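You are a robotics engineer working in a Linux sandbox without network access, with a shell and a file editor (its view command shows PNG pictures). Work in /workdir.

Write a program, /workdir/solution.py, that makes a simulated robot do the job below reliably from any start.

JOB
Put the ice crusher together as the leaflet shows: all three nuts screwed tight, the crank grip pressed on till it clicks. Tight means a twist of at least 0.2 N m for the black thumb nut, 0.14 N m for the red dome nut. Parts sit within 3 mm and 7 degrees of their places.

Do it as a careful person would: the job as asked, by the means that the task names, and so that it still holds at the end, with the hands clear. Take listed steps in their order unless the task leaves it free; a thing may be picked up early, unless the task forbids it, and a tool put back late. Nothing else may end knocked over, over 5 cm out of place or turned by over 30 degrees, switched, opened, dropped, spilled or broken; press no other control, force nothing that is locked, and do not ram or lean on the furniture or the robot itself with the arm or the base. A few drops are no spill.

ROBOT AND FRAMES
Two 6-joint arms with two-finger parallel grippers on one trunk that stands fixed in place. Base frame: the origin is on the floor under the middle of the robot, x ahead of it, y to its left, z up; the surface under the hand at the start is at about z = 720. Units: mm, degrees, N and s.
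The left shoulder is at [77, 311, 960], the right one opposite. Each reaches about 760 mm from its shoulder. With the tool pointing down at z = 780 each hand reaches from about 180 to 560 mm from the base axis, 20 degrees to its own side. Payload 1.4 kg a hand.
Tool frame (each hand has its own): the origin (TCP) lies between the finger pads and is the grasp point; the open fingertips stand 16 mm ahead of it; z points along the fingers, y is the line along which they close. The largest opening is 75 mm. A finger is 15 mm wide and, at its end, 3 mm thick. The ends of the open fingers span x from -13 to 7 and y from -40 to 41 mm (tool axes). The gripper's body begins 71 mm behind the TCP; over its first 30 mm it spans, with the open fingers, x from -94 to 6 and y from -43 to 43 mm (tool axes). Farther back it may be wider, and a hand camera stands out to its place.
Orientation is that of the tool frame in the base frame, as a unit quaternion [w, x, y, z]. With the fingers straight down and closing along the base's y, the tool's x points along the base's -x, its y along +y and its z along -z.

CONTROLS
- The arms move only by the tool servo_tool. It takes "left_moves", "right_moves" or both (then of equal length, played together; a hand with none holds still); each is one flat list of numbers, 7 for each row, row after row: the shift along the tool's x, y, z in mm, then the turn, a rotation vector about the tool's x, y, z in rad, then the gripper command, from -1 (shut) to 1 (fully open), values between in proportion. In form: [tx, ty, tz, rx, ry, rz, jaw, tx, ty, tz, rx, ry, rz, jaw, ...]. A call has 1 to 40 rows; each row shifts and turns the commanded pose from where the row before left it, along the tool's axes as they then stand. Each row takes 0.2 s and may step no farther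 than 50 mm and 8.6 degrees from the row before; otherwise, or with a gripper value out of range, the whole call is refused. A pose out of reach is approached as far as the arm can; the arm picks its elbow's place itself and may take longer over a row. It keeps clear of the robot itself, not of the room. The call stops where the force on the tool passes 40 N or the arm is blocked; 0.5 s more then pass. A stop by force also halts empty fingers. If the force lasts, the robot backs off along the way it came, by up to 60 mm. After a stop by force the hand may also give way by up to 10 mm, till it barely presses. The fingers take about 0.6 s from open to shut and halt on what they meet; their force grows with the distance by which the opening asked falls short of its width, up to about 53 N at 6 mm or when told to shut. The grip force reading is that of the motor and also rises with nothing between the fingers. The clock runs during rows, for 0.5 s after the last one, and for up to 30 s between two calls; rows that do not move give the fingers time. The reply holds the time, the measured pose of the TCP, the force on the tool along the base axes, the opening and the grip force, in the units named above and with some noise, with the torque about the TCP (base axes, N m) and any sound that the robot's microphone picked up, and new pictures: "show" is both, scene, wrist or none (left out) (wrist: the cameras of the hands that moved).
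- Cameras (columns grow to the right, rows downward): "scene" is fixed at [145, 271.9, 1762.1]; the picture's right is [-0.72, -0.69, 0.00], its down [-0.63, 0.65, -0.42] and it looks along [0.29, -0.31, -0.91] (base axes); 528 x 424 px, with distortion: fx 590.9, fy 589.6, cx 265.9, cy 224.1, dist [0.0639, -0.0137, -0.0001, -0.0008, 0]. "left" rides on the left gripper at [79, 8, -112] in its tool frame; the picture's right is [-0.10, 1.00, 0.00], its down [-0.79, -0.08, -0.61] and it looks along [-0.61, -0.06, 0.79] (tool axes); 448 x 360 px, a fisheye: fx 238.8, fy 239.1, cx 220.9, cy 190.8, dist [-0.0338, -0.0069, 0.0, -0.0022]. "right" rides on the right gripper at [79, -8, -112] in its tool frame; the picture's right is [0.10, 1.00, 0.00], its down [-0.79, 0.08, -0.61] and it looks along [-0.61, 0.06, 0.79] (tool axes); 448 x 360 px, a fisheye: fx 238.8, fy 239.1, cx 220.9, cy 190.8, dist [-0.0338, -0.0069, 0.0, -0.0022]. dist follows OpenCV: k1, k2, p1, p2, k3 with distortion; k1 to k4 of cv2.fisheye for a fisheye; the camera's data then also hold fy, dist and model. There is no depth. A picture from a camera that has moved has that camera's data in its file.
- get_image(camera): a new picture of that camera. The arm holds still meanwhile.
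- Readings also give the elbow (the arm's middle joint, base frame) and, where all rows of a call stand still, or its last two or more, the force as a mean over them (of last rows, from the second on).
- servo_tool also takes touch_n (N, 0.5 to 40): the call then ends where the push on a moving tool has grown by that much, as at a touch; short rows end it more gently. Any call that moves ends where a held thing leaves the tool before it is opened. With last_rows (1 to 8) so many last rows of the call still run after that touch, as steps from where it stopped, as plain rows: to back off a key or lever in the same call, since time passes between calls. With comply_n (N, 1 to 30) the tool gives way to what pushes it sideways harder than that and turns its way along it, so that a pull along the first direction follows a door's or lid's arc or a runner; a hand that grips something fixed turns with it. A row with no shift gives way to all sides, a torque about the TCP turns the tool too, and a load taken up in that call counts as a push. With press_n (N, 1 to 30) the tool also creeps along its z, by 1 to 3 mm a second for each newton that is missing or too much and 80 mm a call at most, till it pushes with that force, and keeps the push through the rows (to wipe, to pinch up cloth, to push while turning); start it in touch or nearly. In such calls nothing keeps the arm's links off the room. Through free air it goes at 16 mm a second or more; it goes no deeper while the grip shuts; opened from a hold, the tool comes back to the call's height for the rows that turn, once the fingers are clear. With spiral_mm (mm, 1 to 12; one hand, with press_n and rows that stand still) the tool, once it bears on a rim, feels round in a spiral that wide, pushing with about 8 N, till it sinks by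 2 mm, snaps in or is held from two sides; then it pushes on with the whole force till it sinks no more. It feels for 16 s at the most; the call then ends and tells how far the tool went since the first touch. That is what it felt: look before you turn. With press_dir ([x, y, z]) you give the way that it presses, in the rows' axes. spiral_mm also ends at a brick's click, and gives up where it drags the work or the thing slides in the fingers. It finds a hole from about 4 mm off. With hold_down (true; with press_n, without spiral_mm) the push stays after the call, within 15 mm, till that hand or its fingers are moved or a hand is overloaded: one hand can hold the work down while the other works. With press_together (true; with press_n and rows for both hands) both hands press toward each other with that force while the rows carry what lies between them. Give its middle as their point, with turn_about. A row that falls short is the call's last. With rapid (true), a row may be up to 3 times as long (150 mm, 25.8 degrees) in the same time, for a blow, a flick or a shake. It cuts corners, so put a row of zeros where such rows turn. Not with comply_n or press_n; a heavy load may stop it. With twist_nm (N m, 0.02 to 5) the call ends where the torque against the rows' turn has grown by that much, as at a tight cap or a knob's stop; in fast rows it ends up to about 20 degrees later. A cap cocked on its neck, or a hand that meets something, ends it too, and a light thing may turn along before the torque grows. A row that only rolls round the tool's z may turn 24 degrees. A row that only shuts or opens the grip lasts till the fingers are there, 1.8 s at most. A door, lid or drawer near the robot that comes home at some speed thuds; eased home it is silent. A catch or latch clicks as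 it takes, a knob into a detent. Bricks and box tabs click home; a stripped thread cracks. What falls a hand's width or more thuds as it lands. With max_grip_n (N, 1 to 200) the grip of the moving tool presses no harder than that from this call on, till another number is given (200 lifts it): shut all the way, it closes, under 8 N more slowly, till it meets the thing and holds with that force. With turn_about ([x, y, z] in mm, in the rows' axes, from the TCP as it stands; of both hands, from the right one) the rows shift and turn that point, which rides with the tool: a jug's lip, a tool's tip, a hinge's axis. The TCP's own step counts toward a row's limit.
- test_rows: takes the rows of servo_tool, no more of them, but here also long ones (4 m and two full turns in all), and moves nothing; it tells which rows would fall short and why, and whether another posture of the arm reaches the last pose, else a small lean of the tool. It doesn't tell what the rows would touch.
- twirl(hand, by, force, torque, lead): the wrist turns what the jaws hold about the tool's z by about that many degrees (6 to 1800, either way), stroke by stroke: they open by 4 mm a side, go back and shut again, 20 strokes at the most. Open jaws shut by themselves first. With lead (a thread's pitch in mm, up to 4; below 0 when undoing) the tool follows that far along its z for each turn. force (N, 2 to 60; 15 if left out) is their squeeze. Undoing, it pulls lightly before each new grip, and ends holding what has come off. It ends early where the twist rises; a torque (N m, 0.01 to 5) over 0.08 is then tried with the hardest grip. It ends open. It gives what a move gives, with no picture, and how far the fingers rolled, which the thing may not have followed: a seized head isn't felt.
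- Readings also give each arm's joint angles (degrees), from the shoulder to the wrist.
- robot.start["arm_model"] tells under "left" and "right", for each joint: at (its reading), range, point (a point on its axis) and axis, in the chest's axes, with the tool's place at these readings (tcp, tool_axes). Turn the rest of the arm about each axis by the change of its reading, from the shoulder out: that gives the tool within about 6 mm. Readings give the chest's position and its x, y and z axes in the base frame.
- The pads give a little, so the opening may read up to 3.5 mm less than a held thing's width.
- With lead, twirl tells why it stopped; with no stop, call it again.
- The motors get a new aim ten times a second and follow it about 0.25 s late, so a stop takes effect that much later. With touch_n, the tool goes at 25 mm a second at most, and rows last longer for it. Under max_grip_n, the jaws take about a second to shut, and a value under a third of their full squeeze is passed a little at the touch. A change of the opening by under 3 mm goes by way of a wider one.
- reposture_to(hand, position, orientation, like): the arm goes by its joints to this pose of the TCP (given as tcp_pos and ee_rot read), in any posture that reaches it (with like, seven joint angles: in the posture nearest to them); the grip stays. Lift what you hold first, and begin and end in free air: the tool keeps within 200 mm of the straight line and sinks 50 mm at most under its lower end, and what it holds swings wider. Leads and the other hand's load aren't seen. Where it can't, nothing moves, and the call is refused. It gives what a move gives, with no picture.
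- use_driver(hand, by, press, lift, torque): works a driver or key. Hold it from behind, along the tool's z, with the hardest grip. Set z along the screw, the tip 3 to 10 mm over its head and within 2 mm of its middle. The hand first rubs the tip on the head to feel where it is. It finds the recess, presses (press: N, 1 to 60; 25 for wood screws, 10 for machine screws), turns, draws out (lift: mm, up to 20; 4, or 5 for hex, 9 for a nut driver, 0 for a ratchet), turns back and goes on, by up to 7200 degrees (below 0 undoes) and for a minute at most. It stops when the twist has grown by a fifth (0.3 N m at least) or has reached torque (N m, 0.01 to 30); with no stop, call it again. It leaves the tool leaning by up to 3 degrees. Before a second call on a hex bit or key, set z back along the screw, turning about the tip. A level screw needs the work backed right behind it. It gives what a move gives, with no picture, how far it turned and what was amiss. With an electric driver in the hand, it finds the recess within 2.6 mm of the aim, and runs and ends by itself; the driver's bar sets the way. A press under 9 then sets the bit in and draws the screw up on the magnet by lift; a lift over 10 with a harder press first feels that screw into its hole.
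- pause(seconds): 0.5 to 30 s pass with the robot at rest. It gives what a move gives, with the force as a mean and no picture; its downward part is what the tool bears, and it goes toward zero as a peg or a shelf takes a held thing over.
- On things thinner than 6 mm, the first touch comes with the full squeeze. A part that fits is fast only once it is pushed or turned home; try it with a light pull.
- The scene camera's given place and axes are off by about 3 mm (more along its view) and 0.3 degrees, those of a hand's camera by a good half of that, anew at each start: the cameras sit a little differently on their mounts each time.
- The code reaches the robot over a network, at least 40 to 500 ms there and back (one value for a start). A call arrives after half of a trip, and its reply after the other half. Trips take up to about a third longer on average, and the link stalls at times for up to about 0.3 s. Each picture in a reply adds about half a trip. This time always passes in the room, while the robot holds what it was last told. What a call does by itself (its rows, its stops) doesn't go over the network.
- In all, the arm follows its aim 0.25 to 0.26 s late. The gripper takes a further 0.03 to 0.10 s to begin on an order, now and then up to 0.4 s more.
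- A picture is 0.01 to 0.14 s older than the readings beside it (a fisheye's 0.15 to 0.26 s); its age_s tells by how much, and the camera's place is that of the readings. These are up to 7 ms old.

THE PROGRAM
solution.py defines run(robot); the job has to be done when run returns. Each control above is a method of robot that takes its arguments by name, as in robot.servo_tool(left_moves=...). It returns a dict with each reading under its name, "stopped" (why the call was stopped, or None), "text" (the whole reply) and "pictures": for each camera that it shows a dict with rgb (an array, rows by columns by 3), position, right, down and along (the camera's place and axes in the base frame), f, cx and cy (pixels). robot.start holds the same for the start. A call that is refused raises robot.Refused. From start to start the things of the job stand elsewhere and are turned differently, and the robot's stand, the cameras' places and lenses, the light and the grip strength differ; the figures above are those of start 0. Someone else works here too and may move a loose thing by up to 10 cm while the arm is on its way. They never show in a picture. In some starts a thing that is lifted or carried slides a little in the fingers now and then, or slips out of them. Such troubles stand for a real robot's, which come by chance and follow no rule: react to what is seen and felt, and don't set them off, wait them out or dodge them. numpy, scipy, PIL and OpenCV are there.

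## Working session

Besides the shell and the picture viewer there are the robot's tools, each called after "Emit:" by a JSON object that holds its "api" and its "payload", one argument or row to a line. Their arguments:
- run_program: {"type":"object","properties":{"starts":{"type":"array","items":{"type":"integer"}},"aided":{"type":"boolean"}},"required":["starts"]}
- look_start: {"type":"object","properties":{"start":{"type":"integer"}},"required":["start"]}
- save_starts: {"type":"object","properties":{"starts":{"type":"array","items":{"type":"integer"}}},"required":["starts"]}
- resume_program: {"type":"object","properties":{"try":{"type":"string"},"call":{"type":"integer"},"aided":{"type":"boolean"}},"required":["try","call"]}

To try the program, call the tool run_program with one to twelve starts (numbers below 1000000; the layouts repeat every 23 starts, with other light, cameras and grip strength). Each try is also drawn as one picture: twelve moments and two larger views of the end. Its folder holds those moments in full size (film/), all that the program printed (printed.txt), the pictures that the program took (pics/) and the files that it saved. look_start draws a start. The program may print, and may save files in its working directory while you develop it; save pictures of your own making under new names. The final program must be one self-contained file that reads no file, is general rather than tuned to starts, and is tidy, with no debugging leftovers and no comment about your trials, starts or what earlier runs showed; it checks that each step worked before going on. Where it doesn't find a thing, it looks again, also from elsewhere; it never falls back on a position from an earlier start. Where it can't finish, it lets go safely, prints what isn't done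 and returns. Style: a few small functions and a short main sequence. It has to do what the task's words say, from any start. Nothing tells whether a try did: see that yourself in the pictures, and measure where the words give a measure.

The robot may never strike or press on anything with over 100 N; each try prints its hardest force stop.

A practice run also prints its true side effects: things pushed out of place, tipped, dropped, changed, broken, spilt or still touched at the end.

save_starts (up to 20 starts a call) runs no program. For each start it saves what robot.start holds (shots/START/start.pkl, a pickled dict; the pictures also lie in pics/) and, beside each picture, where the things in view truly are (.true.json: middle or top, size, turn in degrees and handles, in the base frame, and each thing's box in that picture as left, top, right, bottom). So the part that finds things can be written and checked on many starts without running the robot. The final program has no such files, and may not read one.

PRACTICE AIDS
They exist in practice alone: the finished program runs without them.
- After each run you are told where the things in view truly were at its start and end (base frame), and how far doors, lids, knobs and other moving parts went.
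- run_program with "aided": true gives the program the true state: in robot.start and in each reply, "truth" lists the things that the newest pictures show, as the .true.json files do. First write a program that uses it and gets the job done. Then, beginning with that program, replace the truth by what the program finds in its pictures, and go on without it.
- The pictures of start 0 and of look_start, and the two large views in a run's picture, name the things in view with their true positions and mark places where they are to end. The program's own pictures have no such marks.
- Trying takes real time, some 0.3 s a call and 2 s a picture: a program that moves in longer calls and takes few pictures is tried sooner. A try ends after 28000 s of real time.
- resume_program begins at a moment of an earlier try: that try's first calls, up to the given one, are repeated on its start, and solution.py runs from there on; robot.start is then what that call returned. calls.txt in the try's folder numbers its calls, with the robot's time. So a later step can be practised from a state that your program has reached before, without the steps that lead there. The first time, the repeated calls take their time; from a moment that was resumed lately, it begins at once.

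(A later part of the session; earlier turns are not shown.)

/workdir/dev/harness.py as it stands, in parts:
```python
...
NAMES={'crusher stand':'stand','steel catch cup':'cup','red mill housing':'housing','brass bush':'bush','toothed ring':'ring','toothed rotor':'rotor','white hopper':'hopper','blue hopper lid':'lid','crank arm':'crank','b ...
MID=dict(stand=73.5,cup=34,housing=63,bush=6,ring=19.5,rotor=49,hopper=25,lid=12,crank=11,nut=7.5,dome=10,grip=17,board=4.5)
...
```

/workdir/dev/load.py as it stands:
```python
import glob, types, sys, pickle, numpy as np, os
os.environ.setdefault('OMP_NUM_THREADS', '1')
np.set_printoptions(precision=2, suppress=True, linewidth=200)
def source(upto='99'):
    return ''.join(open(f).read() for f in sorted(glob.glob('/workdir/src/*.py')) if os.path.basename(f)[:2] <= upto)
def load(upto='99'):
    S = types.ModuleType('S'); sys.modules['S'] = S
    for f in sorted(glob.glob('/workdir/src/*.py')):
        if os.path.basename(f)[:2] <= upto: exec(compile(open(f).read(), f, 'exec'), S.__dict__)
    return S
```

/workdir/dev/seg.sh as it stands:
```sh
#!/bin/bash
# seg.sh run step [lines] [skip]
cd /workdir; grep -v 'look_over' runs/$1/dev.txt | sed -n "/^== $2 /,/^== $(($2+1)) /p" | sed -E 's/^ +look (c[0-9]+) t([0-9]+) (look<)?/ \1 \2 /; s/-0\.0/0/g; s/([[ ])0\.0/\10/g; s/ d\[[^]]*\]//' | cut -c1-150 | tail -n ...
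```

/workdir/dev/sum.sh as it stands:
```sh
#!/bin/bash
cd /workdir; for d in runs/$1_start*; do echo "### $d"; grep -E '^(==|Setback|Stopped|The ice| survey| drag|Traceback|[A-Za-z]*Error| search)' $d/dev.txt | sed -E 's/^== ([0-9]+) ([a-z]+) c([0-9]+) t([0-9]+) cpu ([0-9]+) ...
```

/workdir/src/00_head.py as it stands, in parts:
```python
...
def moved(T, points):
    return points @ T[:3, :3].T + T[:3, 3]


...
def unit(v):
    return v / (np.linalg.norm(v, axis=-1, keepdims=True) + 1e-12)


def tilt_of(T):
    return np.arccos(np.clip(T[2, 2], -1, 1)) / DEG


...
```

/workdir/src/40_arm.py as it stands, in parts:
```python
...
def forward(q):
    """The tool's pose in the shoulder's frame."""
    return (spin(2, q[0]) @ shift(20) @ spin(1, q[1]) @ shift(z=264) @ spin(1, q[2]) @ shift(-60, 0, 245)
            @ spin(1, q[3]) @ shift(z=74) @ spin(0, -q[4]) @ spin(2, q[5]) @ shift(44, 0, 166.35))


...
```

```bash
cd /workdir; cat src/80_*; cat dev/harness.py; cat dev/ovl.py; bash dev/sum.sh 028
```

```text
# ---------------------------------------------------------------- finding things

LAYERS = np.array([3, 7, 11, 15, 20, 26, 32, 38, 48, 58, 68, 82, 96, 112])
PLAIN = .25                             # the least support for a thing that is newly found
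WINGED = ('board', 'stand', 'housing', 'hopper', 'crank')
FALLS = {'nut': (90, 180), 'dome': (90, 180), 'cup': (90,), 'bush': (90,), 'ring': (90,), 'rotor': (90,), 'grip': (90,)}
EASIEST_FIRST = ('stand', 'housing', 'lid', 'hopper', 'bush', 'dome', 'grip', 'nut', 'ring', 'cup', 'crank', 'rotor')
Find = collections.namedtuple('Find', 'support T edges score')


class Lattice:
    """Points over the table, and how well some views agree on a material at them, apart from the known parts."""

    def __init__(self, bench, views, half=(470, 240), step=4):
        self.views, self.frame, self.step, self.maps = views, bench.board.T, step, {}
        self.floor = moved(self.frame, np.mgrid[-half[0]:half[0]:step, -half[1]:half[1]:step, :1][..., 0].transpose(1, 2, 0))
        self.floor[..., 2] = bench.ground(self.floor.reshape(-1, 3)).reshape(self.floor.shape[:2])
        self.shown = [np.float32(view.usable & ~view.covered(bench.known, 1)) for view in views]
        self.table = (self.agreement('wood', 0) > .4).sum(0) > 15 if bench.board.info is not None else True

    def agreement(self, look, layer):
        if (look, layer) not in self.maps:
            total, count = np.log(.1), 1
            for view, shown in zip(self.views, self.shown):
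                pixels = view.project(self.floor + LAYERS[layer] * UP)
                weight = 2 * lookup(shown, pixels)
                total, count = total + weight * lookup(view.materials[look], pixels), count + weight
            self.maps[look, layer] = np.exp(total / count)
        return self.maps[look, layer]

    def match(self, skins, turn):
        """For each place: how much better a body, so turned, agrees with the views than the space around it does."""
        skins = [(look, moved(turn, skin)) for look, skin in skins]
        reach, score = int(max(abs(skin[:, :2]).max() for _, skin in skins) / self.step) + 5, 0
        shapes = {look: np.zeros((len(LAYERS), 2 * reach + 1, 2 * reach + 1), bool) for look, _ in skins}
        for look, skin in skins:
            i, j = (skin[:, :2] / self.step + reach).round().astype(int).T
            shapes[look][abs(skin[:, 2:] - LAYERS).argmin(1), i, j] = True
        solid = np.any(list(shapes.values()), axis=0)
        halo = ndimage.maximum_filter(solid, (1, 7, 7)) & ~ndimage.maximum_filter(solid, 3)
        for look, shape in shapes.items():
            for k in np.flatnonzero(shape.any((1, 2))):
                kernel = shape[k] - halo[k] * min(shape[k].sum() / halo[k].sum().clip(1), 1.)
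                score = score + cv2.filter2D(self.agreement(look, k), -1, kernel, borderType=cv2.BORDER_REPLICATE)
        return score / solid.sum()

    def candidates(self, body, tilt, count):
        """The likeliest poses of a body whose axis is tilted so far, each with its score."""
        skins = [(s.look, s.skin(self.step * .7)) for s in body.solids if s.look in TINTS]
        lying = spin(1, tilt) @ shift(*-body.middle)
        lying = raised(lying, -moved(lying, body.skin)[:, 2].min())
        yaws = range(0, 360 if body.name == 'crank' or tilt == 90 else 180 if body.name in WINGED else 1, 20 if tilt else 6)
        turns = [spin(2, yaw) @ lying for yaw in yaws]
        scores = np.array([self.match(skins, turn) for turn in turns])
        best = scores.max(0) * (np.maximum.accumulate(np.atleast_1d(self.table)))
        peaks = sorted(np.argwhere(best == ndimage.maximum_filter(best, 9)), key=lambda cell: -best[tuple(cell)])
        return [(best[i, j], pose(self.floor[i, j], self.frame[:3, :3]) @ turns[scores[:, i, j].argmax()])
                for i, j in peaks[:count]]


def leanings(bench, part, T):
    """The ways in which a part at about this pose may rest: flat, or leaning on the board's edge."""
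    skin = moved(T, part.skin)
    out = moved(inv(bench.board.T), skin.mean(0))[:2] / [299, 149]
    axis = bench.board.T[:3, :3] @ np.cross(UP, np.r_[np.sign(out) * (abs(out) == abs(out).max()), 0])
    for lean in (0, 12, 24) if np.ptp(bench.ground(skin)) and part.name != 'stand' else (0,):
        leant = from_twist(np.r_[skin.mean(0), lean * axis]) @ shift(*-skin.mean(0)) @ T
        points = moved(leant, part.skin)
        yield raised(leant, (bench.ground(points) - points[:, 2]).max())


def verify(bench, views, part, T, score):
    """Fits a part to the nearest views from a first guess."""
    middle = moved(T, part.middle)
    views = [view for view in views if view.holds(view.project(middle[None]))[0]]
    views = sorted(views, key=lambda view: np.linalg.norm(view.camera.T[:3, 3] - middle))[:4]
    own = adjoint(inv(T) @ shift(*middle))
    part.put(T, None, np.linalg.inv(own @ np.diag([4, 4, 1, 3, 3, 6]) ** 2 @ own.T))
    for view in views:
        view.bodies = [bench.board, *bench.known]
    fit(views, [part], [part], (5, 3, 2))
    return Find(support(views, part), part.local, (evidence(views, part) - .25).sum(), score)


def detect(bench, views, part):
    """Looks for a part all over some views; tells whether it is found."""
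    before = part.T
    part.put(before)
    lattice, tilts = Lattice(bench, views), (0, *FALLS.get(part.name, ()))
    guesses = [guess for tilt in tilts for guess in lattice.candidates(part, tilt, 3 if tilt else 7)]
    least = .35 * max(score for score, _ in guesses)
    finds = [verify(bench, views, part, trial, score)
             for score, T in guesses if score >= least for trial in leanings(bench, part, T)]
    bench.results = finds
    best = max(finds, key=lambda find: find.support + find.score / 2, default=None)
    if best is None or best.support < PLAIN:
        part.put(before)
        return False
    rivals = [find for find in finds if np.linalg.norm(moved(find.T - best.T, part.middle)) < 12]
    bench.lay(part, max(rivals, key=lambda find: find.edges).T)
    return True


def overview(bench):
    """Views from high up, which need nothing to be known."""
    views = []
    for arm in bench.arms:
        for turn, reach in ((15, 270), (-35, 340)):
            bench.visit(arm, arm.model.shoulder @ spin(2, turn * arm.sign) @ shift(reach, 0, 15) @ aimed(0, 0))
            view = bench.shoot(arm)
            fit([view], [arm.camera], arm.fingers, (4, 2))
            views.append(view.freeze(arm, bench.chest))
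    return views


def find_board(bench, views):
    """Finds the board, and by it the true poses from which the views were taken."""
    bench.board.put(shift(430, 0, TABLE) @ spin(2, -90))
    T = Lattice(bench, views, (750, 380), 8).candidates(bench.board, 0, 1)[0][1]
    T = pose((*T[:2, 3], TABLE), T[:3, :3]) @ spin(2, 180 * (T[:2, 1] @ T[:2, 3] < 0))
    free, results = [bench.board] + [view.camera.parent for view in views], []
    for along in (0, -35, 35, -70, 70):
        bench.board.put(T @ shift(along), None, firmness(40, 40, .05, .05, .05, 8))
        for view, hand in zip(views, free[1:]):
            view.bodies, hand.local = [bench.board], hand.belief
        for reaches in ((12, 8, 5), (8, 5, 3, 2)):
            for view, hand in zip(views, free[1:]):
                sweep([view], hand)
            fit(views, free, None, reaches)
        results.append((support(views, bench.board), [body.local for body in free]))
    found, poses = max(results, key=lambda result: result[0])
    for body, local in zip(free, poses):
        body.local = local
    if found < .3:
        raise Setback('the board is nowhere to be seen')


def look_over(bench, points, skip=0, distances=(230, 270)):
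    """Views onto some points of the table."""
    views, plans = [], []
    for point in points:
        with contextlib.suppress(Setback):
            plans.append(choose_view(bench, point, bench.arms, skip, distances))
    for arm, T in sorted(plans, key=lambda plan: plan[0].sign):
        with contextlib.suppress(Setback):
            bench.visit(arm, T)
            views.append(bench.look(arm).freeze(arm, bench.chest))
    return views


def all_over(bench):
    return moved(bench.board.T, np.array(list(itertools.product((-230, 0, 230), (-100, 100), [0]))))


def make_sure(bench, views, part):
    """Which way up a nut or a fallen part lies shows only from close by; tells whether it is still found."""
    if part.name != 'nut' and tilt_of(part.T) < 45:
        return True
    return detect(bench, views + look_over(bench, [moved(part.T, part.middle)], 0, (45, 80, 130, 200)), part)


def search(bench, part):
    """Finds a part that is not where it was: nearby at first, then all over the table."""
    near, views = np.r_[part.T[:2, 3], BOARD + 70 * (part.name == 'stand')], []
    part.put(part.T)
    for attempt in range(4):
        around = near + np.array([(0, 0, 0), (-50, 80, 0), (-50, -80, 0)])
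        views += look_over(bench, all_over(bench) if attempt % 2 else around, attempt // 2)
        if views and detect(bench, views, part) and make_sure(bench, views, part):
            return
    raise Setback(f'the {part.name} is nowhere to be seen')


def survey(bench):
    """Finds the board and the stand from high up, and then all the parts from nearer."""
    views = overview(bench)
    find_board(bench, views)
    for part in bench.parts:
        part.put(bench.board.T)
    detect(bench, views, bench.part('stand'))
    views += look_over(bench, all_over(bench))
    parts = sorted(bench.parts, key=lambda part: EASIEST_FIRST.index(part.name))
    for part in parts:
        detect(bench, views, part)
    for part in parts:
        if part not in bench.known or not make_sure(bench, views, part):
            with contextlib.suppress(Setback):
                search(bench, part)
import sys, pickle, time, json, os
sys.path.insert(0,'/workdir/dev')
from load import *
S=load(); globals().update({k:v for k,v in S.__dict__.items() if not k.startswith('__')})
class Logged:
    def __init__(s,robot): s.r=robot; s.log=[]; s.start=robot.start; s.Refused=robot.Refused; s.n=0
    def __getattr__(s,name):
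        f=getattr(s.r,name)
        def g(**kw):
            t=time.time(); rep=f(**kw); s.n+=1; lean=dict(rep)
            if name=='get_image': lean['pictures']={c:{k:v for k,v in p.items() if k!='rgb'} for c,p in rep['pictures'].items()}; lean['text']=''
            s.log.append(dict(call=name,n=s.n,kw={k:v for k,v in kw.items() if 'moves' not in k},rep=lean,real=time.time()-t)); return rep
        return g
    def save(s): pickle.dump(s.log,open('log.pkl','wb'))
def extra(rep):
    skip = ('tcp_pos', 'ee_rot', 'contact_force', 'moment', 'width', 'grip_force', 'joint angles', 'elbow', 'chest', 'joints allow', 'time_s', 'truth')
    return [l for l in rep['text'].split('\n') if not any(k in l.split(':')[0] for k in skip)]
import viz
NAMES={'crusher stand':'stand','steel catch cup':'cup','red mill housing':'housing','brass bush':'bush','toothed ring':'ring','toothed rotor':'rotor','white hopper':'hopper','blue hopper lid':'lid','crank arm':'crank','black thumb nut':'nut','red dome nut':'dome','black crank grip':'grip','crusher parts board':'board'}
MID=dict(stand=73.5,cup=34,housing=63,bush=6,ring=19.5,rotor=49,hopper=25,lid=12,crank=11,nut=7.5,dome=10,grip=17,board=4.5)
def truth_of(n):
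    out=[]
    for k in range(n%23,40,23):
        for c in ('scene','left','right'):
            for t in json.load(open(f'/workdir/shots/{k}/pics/000_{c}.true.json'))['things']:
                if t['name'] in NAMES and not any(o['name']==t['name'] and np.allclose(o['centre'],t['centre'],atol=3) for o in out): out.append(t)
    return out
def true_pose(t):
    g=NAMES[t['name']]; return shift(*t['centre'])@spin(2,t['yaw'])@shift(-31.5*(g=='crank'),0,-MID[g])
def from_truth(bench,n=0):
    for t in truth_of(n):
        g=NAMES[t['name']]; T=true_pose(t); T[2,3]=720 if abs(T[2,3]-720)<2 else 729 if abs(T[2,3]-729)<2 else T[2,3]
        if g=='crank' and n==0: T=pickle.load(open('/workdir/tmp/hands0.pkl','rb'))['crank']
        if g=='board': bench.board.put(T,None,FLAT)
        else: next(p for p in bench.parts if p.name==g and p.info is None).put(T,None,FLAT)
def part(bench,name,k=0): return [p for p in bench.parts if p.name==name][k]
def checkpoint(bench,name,**more):
    r=bench.robot
    for o in [bench]+bench.arms: o.robot=None
    pickle.dump((bench,more),open(f'ck_{name}.pkl','wb'))
    for o in [bench]+bench.arms: o.robot=r
def restore(robot,run,name):
    bench,more=pickle.load(open(f'/workdir/runs/{run}/ck_{name}.pkl','rb'))
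    for p in bench.parts:
        for k in ('SEATED','FLAT','LEANING','SWIVELS','IN_HAND'):
            if p.info is not None and np.array_equal(p.info,getattr(S,k)): p.info=getattr(S,k)
    for o in [bench]+bench.arms: o.robot=robot
    bench.more=more
    return bench
def snap(view,name,bodies=None):
    os.makedirs('ov',exist_ok=True); cv2.imwrite(f'ov/{name}.png',viz.draw(S,view,bodies,2,text=name))
def begin(robot,n=0):
    import builtins; f=open('dev.txt','w',1); sys.stdout=f; r=Logged(robot); r.n=n; return r
def tell(a,tag):
    print('%-10s t %.1f'%(tag,a.reply['time_s']),'p',a.hand.T[:3,3].round(1),'lead',(a.command-a.q).round(1),'F',a.force,'w',a.width,a.reply[a.side+'_grip_force'],a.reply['stopped'] or '',*extra(a.reply))
def truth_rel(rep,*names):
    T=rep.get('truth') or []
    for t in T:
        if NAMES.get(t['name']) in names: print('   truth',NAMES[t['name']],t['centre'],'yaw',t['yaw'],'tilt',t['tilt'],t['foot_top_z'])
"""ovl.py run n1,n2,.. [half=70] [raw=1] [cols=3]: the recorded state drawn over the pictures, zoomed on the subject"""
import sys,pickle; sys.path.insert(0,'/workdir/dev')
from harness import *
def pictures(run):
    L=[e for e in pickle.load(open(f'/workdir/runs/{run}/log.pkl','rb')) if e['call']=='get_image']
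    fs=sorted((f for f in glob.glob(f'/workdir/runs/{run}/pics/*.png') if not os.path.basename(f).startswith('000')),key=lambda f:int(os.path.basename(f).split('_')[0]))
    for e,f in zip(L,fs[len(fs)-len(L):]): e['file']=f
    return L
def picture(e):
    p=next(iter(e['rep']['pictures'].values())); return p if 'rgb' in p else dict(p,rgb=cv2.imread(e['file'])[...,::-1].copy())
def looks(run): return [e for e in pictures(run) if 'state' in e]
def rebuild(e):
    s=e['state']; pic=picture(e); hand=Body('hand',local=s['hand']); cam=Body('camera',local=inv(s['hand'])@s['cam'],parent=hand)
    parts=[Body(n,SHAPES[n],T) for n,T,h in s['parts']]; fing=[Body('finger',finger(k),shift(y=k*s['width']/2),hand,gap=30) for k in SIDES]
    return View(pic,cam,[Body('board',SHAPES['board'],s['board'],gap=50)]+parts+fing),parts,hand
def tile(v,centre,half,size,draw=True,text=''):
    z=size/(2*half); M=np.array([[z,0,-(centre[0]-half)*z],[0,z,-(centre[1]-half)*z]])
    im=cv2.warpAffine(np.clip(255*(v.rgb/230)**.75,0,255).astype(np.uint8)[...,::-1],M,(size,size),flags=cv2.INTER_CUBIC)
    if draw:
        o=Outline(v,[b for b in v.bodies if b.solids],2.5)
        for p in o.pixels@M[:,:2].T+M[:,2]: cv2.circle(im,tuple(int(x) for x in p.round()),1,(0,255,0),-1)
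    im=im[::-1,::-1].copy() if v.fisheye else im
    cv2.putText(im,text,(4,16),0,.55,(0,255,255),1); return im
def sheet(ims,cols):
    while len(ims)%cols: ims.append(ims[0]*0)
    cv2.imwrite('/workdir/tmp/m.png',np.vstack([np.hstack(ims[j:j+cols]) for j in range(0,len(ims),cols)]))
if __name__=='__main__':
    kw=dict(half=70,raw=0,cols=3); kw.update({a.split('=')[0]:int(a.split('=')[1]) for a in sys.argv[3:]})
    L={e['state']['n']:e for e in looks(sys.argv[1])}; ims=[]
    for n in map(int,sys.argv[2].split(',')):
        v,parts,hand=rebuild(L[n]); k=L[n]['state']['sub']
        c=v.project(moved(parts[k].T,parts[k].middle)) if k is not None and kw['half']<200 else v.centre
        for d in ([0,1] if kw['raw']==1 else [0] if kw['raw']==2 else [1]): ims.append(tile(v,c,kw['half'],1500//kw['cols'],d,'%d %s'%(n,L[n]['state']['who'])))
    sheet(ims,kw['cols'])
### runs/028_start23
 survey c44 t128 stand 1 cup 1 housing 1 bush 468 ring 2 rotor 0 hopper 4 nut 1 nut 3 lid 3 crank 3 (tilt 14/14) dome 3 grip 0 [0 cup c44 t128] [1 housing c83 t233] Setback: the housing is not where it should be.  search housing c100 t270 Setback: no free way for the left hand. [2 bush c161 t421] Setback: the bush is not where it should be. Setback: the bush is not where it should be. Setback: the bush does not go on. Setback: stopped in row 16 (right hand): the arm was blocked; the commanded pose is now the measured one. Setback: the bush is not where it should be.  search stand c314 t802  search bush c330 t841 [3 ring c371 t931] [4 rotor c399 t993] [5 hopper c427 t1055] Setback: the hopper is not where it should be.  search hopper c440 t1084 Setback: the hopper is not where it should be.  search hopper c466 t1145 Setback: the hopper is not where it should be. Setback: the hopper is not where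 it should be. Setback: the hopper is not where it should be. Setback: the hopper is not where it should be. Setback: the hopper is not where it should be. Stopped: the hopper could not be fitted. Not done: hopper, nut, nut, lid, crank, dome, grip. 

### runs/028_start24
 survey c44 t119 stand 6 cup 5 housing 6 bush 6 ring 8 rotor 5 hopper 7 nut 6 nut 5 lid 7 crank 8 (tilt 1/6) dome 7 grip 7 [0 cup c44 t119] [1 housing c74 t195] [2 bush c110 t280] Setback: the left arm fell short. Setback: the fingers missed the bush. Setback: the bush does not go on. [3 ring c289 t649] [4 rotor c323 t713] [5 hopper c389 t869] [6 nut c421 t944] Setback: the nut does not go on. [7 nut c748 t1672] [8 lid c899 t2072] Setback: the lid does not sit right. [9 crank c978 t2236] [10 dome c1038 t2367] [11 grip c1240 t2848] The ice crusher is put together. 

### runs/028_start26
 survey c40 t109 stand 3 cup 5 housing 0 bush 3 ring 5 rotor 2 hopper 4 nut 3 nut 4 lid 4 crank 5 dome 7 grip 4 [0 cup c40 t109] [1 housing c71 t186] Setback: the housing does not go on. [2 bush c230 t565] Setback: no free way for the right hand. [3 ring c272 t646] [4 rotor c297 t691] Setback: the rotor is not where it should be. [5 hopper c337 t774] [6 nut c363 t830] Setback: no free way for the right hand. Setback: the nut does not sit right. Setback: the nut is not where it should be. Setback: the nut is not where it should be. Setback: the nut is not where it should be. Setback: the nut is not where it should be. Setback: the nut is not where it should be. Stopped: the nut could not be fitted. Not done: nut, nut, lid, crank, dome, grip. 

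### runs/028_start27
 survey c46 t141 stand 2 cup 4 housing 4 bush 4 ring 5 (tilt 11/9) rotor 6 hopper 2 nut 3 nut 3 (tilt 90/90) lid 2 crank 3 dome 2 grip 4 [0 cup c46 t141]  drag c85 t225 [499.3 21.4] 68 to [431.0 13.2] 90 Setback: the stand is not where it should be.  search stand c109 t285  drag c125 t326 [488.8 17.6] 63 to [431.0 13.2] 90 [1 housing c169 t460] [2 bush c197 t523] [3 ring c223 t584] [4 rotor c303 t762] [5 hopper c339 t851] [6 nut c379 t948] [7 nut c568 t1467] [8 lid c744 t1961] [9 crank c773 t2029] Setback: the crank does not go on. [10 dome c1256 t2969] [11 grip c1454 t3476] Setback: the left arm fell short. The ice crusher is put together. 

### runs/028_start28
 survey c44 t134 stand 4 cup 4 (tilt 12/11) housing 3 bush 4 ring 2 (tilt 10/11) rotor 0 hopper 5 nut 3 nut 4 (tilt 180/178) lid 4 crank 4 dome 3 grip 2 [0 cup c44 t134] Setback: the cup is not where it should be. [1 housing c96 t291] [2 bush c123 t355] [3 ring c144 t399] [4 rotor c185 t487] Setback: the rotor is not where it should be. [5 hopper c243 t633] [6 nut c280 t722] [7 nut c459 t1170] [8 lid c682 t1717] [9 crank c710 t1777] Setback: the crank does not go on. Setback: the crank does not go on. Setback: the crank does not go on. Setback: the crank does not go on. [10 dome c1897 t4654] Setback: the dome does not go on. Setback: the dome is not where it should be.  search dome c2028 t4973 [11 grip c2230 t5482] The ice crusher is put together. 

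### runs/028_start31
 survey c44 t128 stand 6 cup 4 housing 7 bush 3 ring 1 (tilt 11/10) rotor 4 hopper 4 nut 8 nut 3 lid 2 crank 5 dome 6 (tilt 27/24) grip 6 [0 cup c44 t128] [1 housing c88 t239] [2 bush c157 t400] [3 ring c189 t468] [4 rotor c216 t524] [5 hopper c248 t602] [6 nut c304 t738] [7 nut c566 t1306] [8 lid c724 t1731] [9 crank c753 t1792] [10 dome c979 t2329] [11 grip c1138 t2734] The ice crusher is put together. 
```

```bash
cd /workdir; bash dev/seg.sh 028_start26 1 70
```

```text
== 1 housing c71 t186 cpu 96
 take housing c71 t186 right pitch 52 at [650.7 -272.2 729.2] q [ -5.  59.  69.  13.  32. -29.]
 c74 195 glance r housing sup 0.46 err[0.7 0.3 -0.4] tilt 0/0 yaw -0
 c76 197 glance r housing sup 0.50 err[0.7 -0.7 -0.2] tilt 0/1 yaw -0
 c83 206 glance r housing sup 0.54 err[2.2 0.5 0.6] tilt 0/0 yaw -1
  width 7.4
 c86 215 approach r housing sup 0.53 err[-0.2 1.2 -0.7] tilt 1/1 yaw -1 st 0.37[-1.3 2.2]
  q [  4.  13. 106.  35. -45.  52.]
 c89 218 hover r housing sup 0.54 err[-0.2 1.7 -0.6] tilt 0/0 yaw -0 st 0.34[-1.3 2.7]
   lean [0.6 0.3 0.6 0.3] rise 1.4
 c92 223 peck r housing sup 0.50 err[0.9 1.5 -0.5] tilt 1/1 yaw -0 st 0.33[-1.3 2.8]
   zig [-0.8 -0.9 -0.6 -1.1] rise 1.0
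   lean [0 -1.0 -0.2 -0.8] rise 1.3
 c101 247 peck r housing sup 0.51 err[0.5 2.4 -0.5] tilt 1/1 yaw -1 st 0.33[-1.2 2.9]
   zig [-0.6 -1.1 -0.9 -0.9] rise 1.3
   lean [1.0 -0.3 0.9 -0.2] rise 2.4
 c110 270 peck r housing sup 0.51 err[0.4 2.8 -0.1] tilt 1/1 yaw -1 st 0.34[-1.1 3.2]
   zig [0.2 -0.6 0.7 -1.0] rise 2.0
   lean [-1.1 -0.6 -0.9 -0.8] rise 1.6
 c116 287 peck r housing sup 0.50 err[0.9 2.5 -0.3] tilt 1/1 yaw -1 st 0.33[-1.0 3.3]
   zig [-1.2 0 -0.8 -0.4] rise 1.7
   lean [0.1 0.4 0.3 0.2] rise 2.5
 c124 308 peck r housing sup 0.51 err[0.6 1.8 -0.2] tilt 1/1 yaw -1 st 0.33[-1.0 3.2]
   zig [-0.6 -0.1 -1.0 0.3] rise 1.9
   lean [1.1 -0.8 1.0 -0.8] rise 1.7
 c130 325 peck r housing sup 0.51 err[0.6 2.7 -0.4] tilt 1/1 yaw -1 st 0.33[-1.0 3.1]
   zig [-0.1 -1.1 0.4 -1.6] rise 1.3
   lean [-0.6 1.2 -0.6 1.1] rise 3.2
 c136 341 peck r housing sup 0.50 err[0.2 2.1 0] tilt 1/1 yaw -1 st 0.34[-0.9 3.1]
   zig [-1.2 1.3 -1.1 1.1] rise -0.6
   lean [0.8 1.0 1.2 0.6] rise 2.6
 c145 362 peck r housing sup 0.51 err[0.9 2.0 -0.1] tilt 1/1 yaw -0 st 0.35[-1.0 3.1]
   zig [-0.9 1.2 -0.2 0.5] rise 2.2
   lean [-1.7 0.9 -1.5 0.6] rise 1.9
 c154 385 peck r housing sup 0.51 err[0.8 1.6 -0.5] tilt 1/1 yaw -0 st 0.33[-0.9 2.9]
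   zig [-2.4 -1.0 -2.2 -1.2] rise 0.9
   lean [0.7 -0.6 0.7 -0.6] rise 2.2
 c163 408 peck r housing sup 0.51 err[1.1 2.3 -0.1] tilt 2/1 yaw -1 st 0.34[-1.0 3.0]
   zig [-0.1 -0.2 0 -0.3] rise 2.1
Setback: the housing does not go on.
 set_down housing c168 t421 [516.3 -170.6 808.5] pitch 52
 c171 430 set_down r housing sup 0.53 err[2.4 2.7 -0.9] tilt 1/1 yaw 0
 c178 439 glance r housing sup 0.41 err[0.6 2.7 0] tilt 0/1 yaw 0
 c181 446 glance r stand sup 0.39 err[-1.7 1.8 -0.5] tilt 0/0
 c184 450 glance r housing sup 0.44 err[0.4 2.7 0] tilt 0/0 yaw -1
 take housing c184 t450 right pitch 15 at [520.4 -170.3 729.0] q [ 15.  55.  64.  54.  11. -44.]
 c187 474 glance r housing sup 0.42 err[0 2.6 0] tilt 0/0 yaw -1
 c189 476 glance r housing sup 0.45 err[0.1 2.5 0] tilt 0/0 yaw -1
 c195 484 glance r housing sup 0.48 err[0.4 1.3 0.6] tilt 1/1 yaw -1
  width 7.4
 c198 491 approach r housing sup 0.48 err[-1.3 1.2 -0.2] tilt 1/0 yaw -1 st 0.46[-2.0 1.6]
  q [-9. 29. 73. 68. -0.  6.]
 c204 499 hover r housing sup 0.47 err[-1.7 1.9 -0.2] tilt 0/0 yaw -0 st 0.42[-2.0 1.8]
   lean [1.4 -0.6 0.9 -0.1] rise 2.0
 c207 504 peck r housing sup 0.44 err[-1.2 2.0 -0.2] tilt 1/1 yaw -0 st 0.43[-2.0 1.7]
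   zig [0.5 -1.8 -0.3 -1.1] rise 0.9
   lean [0.8 -0.5 0.6 -0.4] rise 1.6
 c215 526 peck r housing sup 0.44 err[-1.3 1.2 -0.6] tilt 1/0 yaw -0 st 0.42[-1.9 1.7]
   zig [0.3 -1.6 -0.3 -1.0] rise 0.5
   lean [1.0 0.9 1.1 0.8] rise 1.7
 c224 549 peck r housing sup 0.45 err[-0.9 1.9 -0.1] tilt 1/1 yaw -1 st 0.43[-1.9 1.7]
   zig [-0.1 0.7 0.2 0.4] rise -3.3
   lean [0.4 0.8 0.6 0.6] rise -13.2
   lowered 0.4
 c230 565 check_seat<release r housing sup 0.37 err[-1.8 1.8 -0.2] tilt 0/0 yaw -1 st 0.39[-1.7 1.8]
== 2 bush c230 t565 cpu 145
```

```bash
cd /workdir; bash dev/seg.sh 028_start26 2 16; bash dev/seg.sh 028_start26 4 14; bash dev/seg.sh 028_start26 6 70
```

```text
== 2 bush c230 t565 cpu 145
 take bush c230 t565 right pitch 30 at [394.5 -276.8 729.0] q [  1.  28. 136.  -9.   8. -12.]
Setback: no free way for the right hand.
 c237 586 glance r stand sup 0.40 err[-1.6 2.0 -0.5] tilt 0/0
 c240 590 glance r bush sup 0.47 err[-1.2 3.2 0] tilt 0/0
 take bush c240 t590 right pitch 30 at [393.8 -276.8 729.0] q [  1.  28. 135.  -8.   8. -12.]
 c243 596 glance r bush sup 0.52 err[-1.0 3.1 0] tilt 0/0
 c248 602 glance r bush sup 0.48 err[-0.6 3.1 0] tilt 0/0
 c255 612 glance r bush sup 0.31 err[-0.1 2.8 0] tilt 1/2
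  width 18.3
 c258 619 approach r bush sup 0.56 err[0.3 0.2 0.5] tilt 2/1 st 0.33[-2.1 1.7]
  q [-8. 15. 90. 50. -2.  6.]
 c262 624 hover r bush sup 0.51 err[0 1.1 -0.3] tilt 2/1 st 0.32[-1.9 1.6]
   lean [0 0.1] rise -4.0
   lean [0.4 0.4] rise -12.5
   lowered 51.5
== 4 rotor c297 t691 cpu 172
 take rotor c297 t691 right pitch 30 at [441.2 -234.7 729.0] q [  8.  28. 121.   5.   4.  -6.]
 c300 700 glance r rotor sup 0.19 err[-0.6 2.8 0] tilt 0/0
 c302 703 glance r rotor sup 0.12 err[0 3.1 0] tilt 0/0
Setback: the rotor is not where it should be.
 c309 714 glance r stand sup 0.41 err[-1.5 2.0 -0.5] tilt 0/0
 c312 719 glance r rotor sup 0.31 err[-0.1 3.1 0] tilt 0/0
 take rotor c312 t719 right pitch 30 at [441.9 -233.9 729.0] q [ 11.  29. 119.   9. -12.  24.]
 c315 734 glance r rotor sup 0.25 err[0.5 2.7 0] tilt 0/0
 c317 736 glance r rotor sup 0.19 err[2.4 1.9 0] tilt 0/0
 c321 742 glance r rotor sup 0.19 err[3.6 2.2 0.2] tilt 0/0
  width 17.3
 c324 748 approach r rotor sup 0.31 err[-0.1 0.9 1.4] tilt 0/6 st 0.38[-2.0 2.4]
  q [-9. 14. 82. 58. -2.  6.]
== 6 nut c363 t830 cpu 200
 take nut c363 t830 right pitch 30 at [349.1 -327.0 729.0] q [ -7.  22. 147. -14.   4.  -6.]
 c366 846 glance r nut sup 0.70 err[-0.8 3.4 0.5] tilt 0/0
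 c368 848 glance r nut sup 0.56 err[-0.8 3.1 0.5] tilt 0/0
 c372 854 glance r nut sup 0.44 err[0.3 4.3 -0.6] tilt 0/1
  width 23.8
Setback: no free way for the right hand.
 set_down nut c375 t865 [319.4 -304.0 748.8] pitch 30
 c378 870 set_down r nut sup 0.66 err[0.3 4.4 -0.9] tilt 1/3
 c383 876 glance r nut sup 0.77 err[-0.6 4.4 0.2] tilt 0/0
 c386 884 glance r stand sup 0.43 err[-1.6 1.7 -0.5] tilt 0/0
 c389 889 glance r nut sup 0.53 err[-1.2 4.2 0.5] tilt 0/0
 take nut c389 t889 right pitch 15 at [321.8 -302.8 729.0] q [ -2.  24. 137.  10.  -6.  27.]
 c392 896 glance r nut sup 0.72 err[-0.9 4.4 0.5] tilt 0/0
 c394 899 glance r nut sup 0.60 err[-0.8 4.4 0.5] tilt 0/0
 c398 905 glance r nut sup 0.57 err[2.0 2.7 -2.4] tilt 0/5
  width 23.4
 c401 914 approach r nut sup 0.58 err[3.5 3.4 -4.0] tilt 4/1 st 0.39[-1.0 2.7]
  q [ -2.  48.  49.  77.   4. -15.]
 c406 921 hover r nut sup 0.59 err[3.5 3.6 -3.8] tilt 3/0 st 0.35[-0.9 2.9]
   lean [1.7 0.5] rise -2.9
   lean [1.4 0.5] rise -3.8
   lowered 7.9
 c417 942 check_seat<release r nut sup 05 err[17.5 8.8 0.2] tilt 90/0 st 0.34[-0.7 2.7]
 c420 947 check_seat<release r nut sup 04 err[17.4 9.2 0.6] tilt 90/0 st 0.37[-0.7 2.8]
 c423 952 check_seat<release r nut sup 0.13 err[16.8 8.3 -0.3] tilt 90/1 st 0.41[-1.3 2.1]
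Setback: the nut does not sit right.
 c428 960 glance r stand sup 0.44 err[-1.5 1.6 -0.5] tilt 0/0
 c431 966 check_seat<recover r nut sup 0.15 err[16.9 8.9 -9.5] tilt 90/1 st 0.39[-0.6 2.6]
 c434 972 check_seat<recover r nut sup 07 err[17.9 9.3 -6.2] tilt 90/0 st 0.42[0.1 2.7]
 take nut c434 t972 right pitch 15 at [512.0 -314.4 860.2] q [ -3.  43.  69.  58.   7. -16.]
 c437 980 glance r nut sup 0.11 err[15.4 2.1 -11.7] tilt 90/3
Setback: the nut is not where it should be.
 c444 991 glance r stand sup 0.45 err[-1.4 1.6 -0.5] tilt 0/0
 c447 997 check_seat<recover r nut sup 0.15 err[16.7 8.3 -8.9] tilt 90/1 st 0.47[-0.8 1.6]
 c450 1004 check_seat<recover r nut sup 0.13 err[17.5 8.3 -8.8] tilt 90/0 st 0.41[-0.4 2.1]
 take nut c450 t1004 right pitch 30 at [511.7 -311.7 861.9] q [ -8.  35.  84.  43.  24. -30.]
 c453 1011 glance r nut sup 02 err[17.1 5.1 -8.9] tilt 90/7
Setback: the nut is not where it should be.
 c460 1022 glance r stand sup 0.45 err[-1.5 1.6 -0.5] tilt 0/0
 c463 1029 check_seat<recover r nut sup 0.13 err[16.5 8.3 -8.1] tilt 90/1 st 0.47[-1.0 1.7]
 c466 1035 check_seat<recover r nut sup 0.10 err[17.3 8.5 -7.3] tilt 90/1 st 0.41[-0.6 2.1]
 take nut c466 t1035 right pitch 30 at [511.9 -311.9 862.1] q [ -8.  35.  83.  44.  24. -30.]
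 c469 1043 glance r nut sup 00 err[17.3 5.2 -8.5] tilt 90/7
Setback: the nut is not where it should be.
 c476 1055 glance r stand sup 0.46 err[-1.4 1.7 -0.5] tilt 0/0
 c479 1061 check_seat<recover r nut sup 0.15 err[16.2 8.2 -8.8] tilt 90/1 st 0.47[-1.1 1.8]
 c482 1068 check_seat<recover r nut sup 0.16 err[17.3 7.4 -8.8] tilt 90/2 st 0.41[-0.7 2.4]
 take nut c482 t1068 right pitch 30 at [511.8 -311.6 862.0] q [-10.  43.  69.  63.  34. -64.]
 c485 1076 glance r nut sup 07 err[14.3 5.6 -10.8] tilt 90/5
Setback: the nut is not where it should be.
 c492 1088 glance r stand sup 0.44 err[-1.5 1.7 -0.5] tilt 0/0
 c495 1095 check_seat<recover r nut sup 05 err[16.8 8.3 -5.5] tilt 90/1 st 0.47[-1.1 1.6]
 c498 1101 check_seat<recover r nut sup 0.17 err[17.3 6.9 -8.4] tilt 90/2 st 0.42[-0.4 2.3]
 take nut c498 t1101 right pitch 30 at [511.7 -311.7 862.1] q [ -9.  37.  80.  49.  29. -47.]
 c501 1107 glance r nut sup 00 err[16.9 5.6 -8.4] tilt 90/6
Setback: the nut is not where it should be.
Stopped: the nut could not be fitted. Not done: nut, nut, lid, crank, dome, grip.
```

```bash
cd /workdir; python3 dev/ovl.py 028_start26 378,398,401,406 half=55 raw=1 cols=4
```

```text
(no output)
```

View /workdir/tmp/m.png

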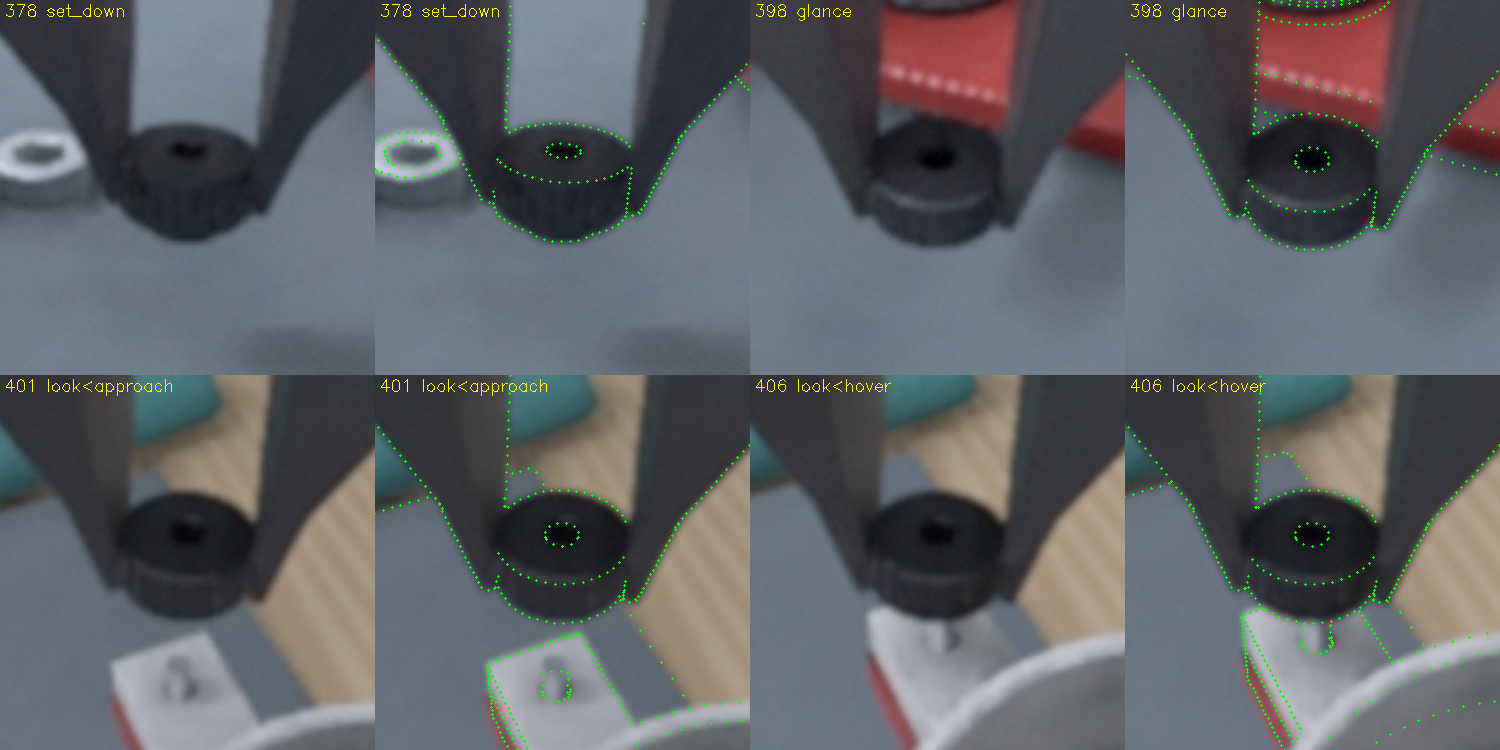

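```bash
cd /workdir; cat > dev/inhand.py <<'E'
"""in-hand errors: grasp-time prior against picture fit"""
import sys,pickle,glob; sys.path.insert(0,'/workdir/dev')
from harness import *
def q_of(rep,side):
    j,m=rep[side+'_joint angles'],-1 if side=='left' else 1
    return np.array([m*j[0],j[1],j[3],j[4],m*(90-j[5]),m*j[6]])
def f1(v): return '['+' '.join('%4.1f'%x for x in np.ravel(v))+']'
def tr(e,name,c):
    ts=[t for t in e['rep'].get('truth') or [] if NAMES.get(t['name'])==name]
    return min(ts,key=lambda t:np.linalg.norm(t['centre']-c)) if ts else None
for run in sorted(sum([glob.glob('/workdir/runs/'+a+'*') for a in sys.argv[1:]],[])):
    L=pickle.load(open(run+'/log.pkl','rb')); last=None; prior=None; shown=0; rep=None; print(run[-11:])
    for e in L:
        if e['call']!='get_image':
            rep=e['rep']
            if last and e['kw'].get('max_grip_n')==200 and rep[last['side']+'_width']<last['width']-5 and prior is None:
                H=last['hand']@inv(forward(lq))@forward(q_of(rep,last['side'])); prior=inv(H)@last['parts'][last['sub']][1]; shown=0
            continue
        s=e.get('state')
        if not s or s['sub'] is None: continue
        name,T,held=s['parts'][s['sub']]
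        if not held: last,lq,prior=s,q_of(rep,s['side']),None; continue
        if prior is None or not s['who'].startswith('look<hover') or shown: continue
        mid=np.array([31.5*(name=='crank'),0,MID[name]]); c=moved(T,mid); t=tr(e,name,c); st=[p for p in s['parts'] if p[0]=='stand'][0][1]; sc=moved(st,np.array([0,0,73.5])); ts=tr(e,'stand',sc)
        if not t or not ts: continue
        true=np.array(t['centre'])+(sc-ts['centre'])*[1,1,0]; ray=unit(c-s['cam'][:3,3]); side=unit(np.cross(UP,ray)); up=np.cross(ray,side); B=np.array([ray,side,up])
        P=prior.copy(); P[1,3]=(inv(s['hand'])@T)[1,3]; cp=moved(s['hand']@P,mid); shown=1
        print(' %-7s c%4d pitch %2.0f prior%s fit%s  tilt true %2d fit %2.0f prior %2.0f'%(name,s['n'],180-tilt_of(s['hand']),f1(B@(cp-true)),f1(B@(c-true)),t['tilt'],tilt_of(T),tilt_of(s['hand']@P)))
E
python3 dev/inhand.py 028
```

```text
028_start23
 cup     c  64 pitch 30 prior[-1.0  0.0 -0.3] fit[-1.1  0.0 -0.3]  tilt true  0 fit  0 prior  0
 housing c 142 pitch 29 prior[-0.5 -0.5 -0.3] fit[ 0.3 -0.6 -0.0]  tilt true  1 fit  0 prior  1
 bush    c 219 pitch 58 prior[-206.5 -66.6 222.6] fit[-205.9 -66.6 222.0]  tilt true  0 fit  1 prior  6
 bush    c 360 pitch 43 prior[ 0.4  0.5 -0.4] fit[ 1.4  0.6  1.1]  tilt true  1 fit  0 prior  1
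 ring    c 392 pitch 42 prior[-0.1 -0.4  1.7] fit[-0.1 -0.3  0.7]  tilt true  0 fit  0 prior  0
 rotor   c 419 pitch 43 prior[-2.5  0.5  0.2] fit[-1.4  0.7  0.6]  tilt true  1 fit  0 prior  1
028_start24
 cup     c  63 pitch 28 prior[-0.6  0.4 -1.9] fit[-1.0  0.5  0.4]  tilt true  1 fit  1 prior  1
 housing c  91 pitch 41 prior[ 0.1 -0.5 -0.3] fit[ 1.8 -0.0 -0.6]  tilt true  1 fit  0 prior  1
 bush    c 172 pitch 57 prior[ 0.8 -1.4 -0.7] fit[-3.7 -1.1  1.6]  tilt true  4 fit  1 prior  5
 bush    c 281 pitch 29 prior[-2.4  0.3  1.2] fit[ 0.4  0.3  1.3]  tilt true  2 fit  0 prior  3
 ring    c 312 pitch 52 prior[-0.1  0.4  0.2] fit[-0.8  0.5  0.5]  tilt true  0 fit  0 prior  0
 rotor   c 341 pitch 57 prior[ 0.3  2.4  1.9] fit[-1.2  1.3  1.9]  tilt true  5 fit  0 prior  5
 hopper  c 407 pitch 33 prior[-0.8  0.2  1.3] fit[-0.2 -0.1  0.9]  tilt true  0 fit  0 prior  3
 nut     c 443 pitch 58 prior[-0.0  0.4 -1.2] fit[-3.4  0.2 -0.4]  tilt true  6 fit  0 prior  6
 nut     c 567 pitch 31 prior[-2.9  0.5 -0.9] fit[-0.4  0.6  0.1]  tilt true  1 fit  0 prior  1
 nut     c 768 pitch 30 prior[ 1.7 -1.4 -0.5] fit[ 3.3 -1.4  0.3]  tilt true  1 fit  0 prior  1
 lid     c 917 pitch 42 prior[-0.2  0.2  0.8] fit[ 1.2  0.2  1.4]  tilt true  2 fit  0 prior  1
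 lid     c 971 pitch 42 prior[-0.1 -1.8 -0.0] fit[ 1.1 -1.9  1.1]  tilt true  1 fit  1 prior  0
 crank   c 996 pitch 31 prior[ 1.0  0.2  0.4] fit[ 1.3 -1.6  0.6]  tilt true  1 fit  0 prior  2
 dome    c1056 pitch 30 prior[ 0.2 -0.9  0.4] fit[-1.3 -0.9  0.7]  tilt true  0 fit  0 prior  0
 grip    c1260 pitch 42 prior[ 1.6  0.3 -0.7] fit[ 1.0  0.1  0.5]  tilt true  3 fit  4 prior  4
028_start26
 cup     c  60 pitch 13 prior[ 0.1  1.4 -0.8] fit[-0.5  0.9  0.8]  tilt true  2 fit  1 prior  2
 housing c  89 pitch 52 prior[-0.8  0.6 -0.8] fit[ 1.5  0.4 -0.3]  tilt true  0 fit  0 prior  0
 housing c 204 pitch 14 prior[-0.8 -0.1  0.3] fit[ 0.3  0.2  0.0]  tilt true  0 fit  0 prior  1
 bush    c 262 pitch 29 prior[-1.1 -0.0  0.1] fit[ 1.9 -0.1  0.7]  tilt true  2 fit  1 prior  2
 ring    c 289 pitch 41 prior[-2.2 -0.4 -0.7] fit[-1.1 -0.3  0.3]  tilt true  1 fit  1 prior  2
 rotor   c 329 pitch 36 prior[ 2.4 -1.0  2.0] fit[ 2.2 -0.9  2.0]  tilt true  5 fit  1 prior  6
 hopper  c 353 pitch 30 prior[-0.6  0.3  0.1] fit[-0.3  0.4  0.8]  tilt true  0 fit  1 prior  0
 nut     c 406 pitch 12 prior[-0.9 -0.5 -0.6] fit[ 5.8 -0.8  0.5]  tilt true  3 fit  0 prior  3
028_start27
 cup     c 154 pitch 13 prior[ 0.8 -0.8 -0.7] fit[-1.6 -0.5  1.1]  tilt true  2 fit  1 prior  2
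 housing c 187 pitch 14 prior[ 0.3  0.1 -0.7] fit[ 0.7  0.4 -1.4]  tilt true  1 fit  0 prior  1
 bush    c 214 pitch 30 prior[ 2.4 -0.5  1.0] fit[ 2.2 -0.6  1.0]  tilt true  1 fit  0 prior  1
 ring    c 270 pitch 42 prior[-1.4  0.2  2.0] fit[-2.0  0.3  1.4]  tilt true  0 fit  1 prior  0
 rotor   c 320 pitch 45 prior[-0.0  0.4  1.8] fit[-1.5  0.3  1.5]  tilt true  3 fit  0 prior  3
 hopper  c 364 pitch 29 prior[-0.2 -0.3 -0.2] fit[-1.0  0.0  0.8]  tilt true  1 fit  1 prior  1
 nut     c 438 pitch 32 prior[ 0.8 -0.8 -1.4] fit[ 2.0 -0.9 -0.4]  tilt true  2 fit  0 prior  2
 nut     c 606 pitch 30 prior[ 0.0 -0.0 -0.6] fit[ 0.7 -0.1 -0.3]  tilt true  0 fit  0 prior  1
 lid     c 761 pitch 29 prior[-0.0 -0.5  3.3] fit[ 0.7 -0.4  1.4]  tilt true  1 fit  0 prior  1
 crank   c 792 pitch 36 prior[-0.8 -0.6  0.0] fit[-9.3  0.0  0.4]  tilt true  5 fit  5 prior  6
 crank   c1210 pitch 45 prior[-6.1 -1.0  1.1] fit[-4.9 -1.2  1.6]  tilt true  4 fit  3 prior  4
 dome    c1299 pitch 29 prior[ 1.3  0.3  0.8] fit[-0.2  0.0  0.5]  tilt true  2 fit  1 prior  2
 grip    c1505 pitch 31 prior[ 0.2 -0.4 -0.3] fit[-1.8 -0.5 -0.2]  tilt true  3 fit  3 prior  3
028_start28
 cup     c  85 pitch 43 prior[-1.0 -0.1 -1.2] fit[-0.4  0.1  0.5]  tilt true  1 fit  0 prior  0
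 housing c 112 pitch 30 prior[-0.1  0.3  0.5] fit[ 0.6 -0.1 -0.6]  tilt true  0 fit  0 prior  0
 bush    c 138 pitch 43 prior[-1.0  0.0  1.1] fit[-0.1  0.0  0.8]  tilt true  1 fit  0 prior  1
 ring    c 170 pitch 57 prior[-2.8  0.7 -0.6] fit[-2.0  0.5  0.2]  tilt true  3 fit  1 prior  5
 rotor   c 217 pitch 48 prior[ 2.2  2.4  1.9] fit[ 0.4  1.1  1.9]  tilt true  6 fit  0 prior  6
 hopper  c 265 pitch 42 prior[ 0.3  0.4  0.3] fit[ 0.6  0.2  1.4]  tilt true  0 fit  0 prior  1
 nut     c 300 pitch 30 prior[-1.8  0.5 -1.0] fit[-0.6  0.6 -0.1]  tilt true  0 fit  0 prior  0
 nut     c 526 pitch 31 prior[ 1.1 -0.2  0.0] fit[ 1.3 -0.1 -0.2]  tilt true  1 fit  1 prior  1
 lid     c 703 pitch 42 prior[ 0.3  0.6 -0.8] fit[ 1.9  0.5  0.2]  tilt true  0 fit  1 prior  1
 crank   c 730 pitch 45 prior[-5.8  0.3  1.2] fit[-9.0  0.3  0.8]  tilt true  2 fit  2 prior  4
 crank   c1014 pitch 43 prior[-3.4  4.1 -0.8] fit[-1.3  1.0  1.6]  tilt true  0 fit  1 prior  2
 crank   c1272 pitch 55 prior[-3.5  3.5  1.0] fit[-2.5  1.3  0.7]  tilt true  2 fit  1 prior  2
 crank   c1560 pitch 41 prior[-2.8  2.0  1.2] fit[-1.4 -0.6  2.5]  tilt true  3 fit  1 prior  1
 crank   c1837 pitch 42 prior[-1.0  5.4  0.7] fit[ 0.1  1.9  2.5]  tilt true  2 fit  1 prior  1
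 dome    c1917 pitch 50 prior[-0.9  0.4  1.1] fit[-1.6  0.3  0.1]  tilt true  2 fit  1 prior  2
 dome    c2056 pitch 39 prior[ 0.7  0.6  1.4] fit[-1.8  0.4  1.4]  tilt true  3 fit  1 prior  4
 grip    c2246 pitch 31 prior[-1.3  0.3 -0.2] fit[-2.4  0.2  0.6]  tilt true  4 fit  4 prior  4
028_start31
 cup     c  64 pitch 30 prior[-2.3 -0.1  1.1] fit[-1.4 -0.0 -0.5]  tilt true  0 fit  0 prior  0
 housing c 111 pitch 52 prior[ 1.8 -0.4 -0.5] fit[ 2.2 -0.5 -0.6]  tilt true  0 fit  0 prior  0
 bush    c 179 pitch 43 prior[ 4.7 -1.4  1.3] fit[ 4.2 -1.3  0.3]  tilt true  1 fit  1 prior  1
 ring    c 209 pitch 41 prior[ 0.2  0.3  1.7] fit[ 0.2  0.3  1.1]  tilt true  1 fit  0 prior  1
 rotor   c 235 pitch 29 prior[ 3.7 -1.0 -0.1] fit[ 1.3 -0.8 -0.5]  tilt true  2 fit  1 prior  1
 hopper  c 269 pitch 14 prior[ 1.3 -0.2  1.8] fit[ 0.5 -0.4  1.2]  tilt true  1 fit  1 prior  1
 nut     c 344 pitch 15 prior[ 0.9  0.5  0.2] fit[ 3.2  0.5 -0.2]  tilt true  0 fit  1 prior  0
 nut     c 582 pitch 30 prior[ 4.0 -2.3  0.5] fit[ 4.2 -2.3  0.2]  tilt true  0 fit  1 prior  0
 lid     c 743 pitch 51 prior[ 0.7 -0.1 -0.1] fit[ 1.3  0.0  0.2]  tilt true  1 fit  1 prior  1
 crank   c 773 pitch 41 prior[-2.7  0.3  0.6] fit[-0.1  0.6 -0.2]  tilt true  2 fit  0 prior  2
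 dome    c 995 pitch 33 prior[-2.2 -1.0 -1.2] fit[-0.7 -1.2  0.1]  tilt true  2 fit  0 prior  2
 grip    c1159 pitch 18 prior[-1.6 -1.6  1.9] fit[ 0.4 -1.7  0.3]  tilt true  4 fit  3 prior  4
```

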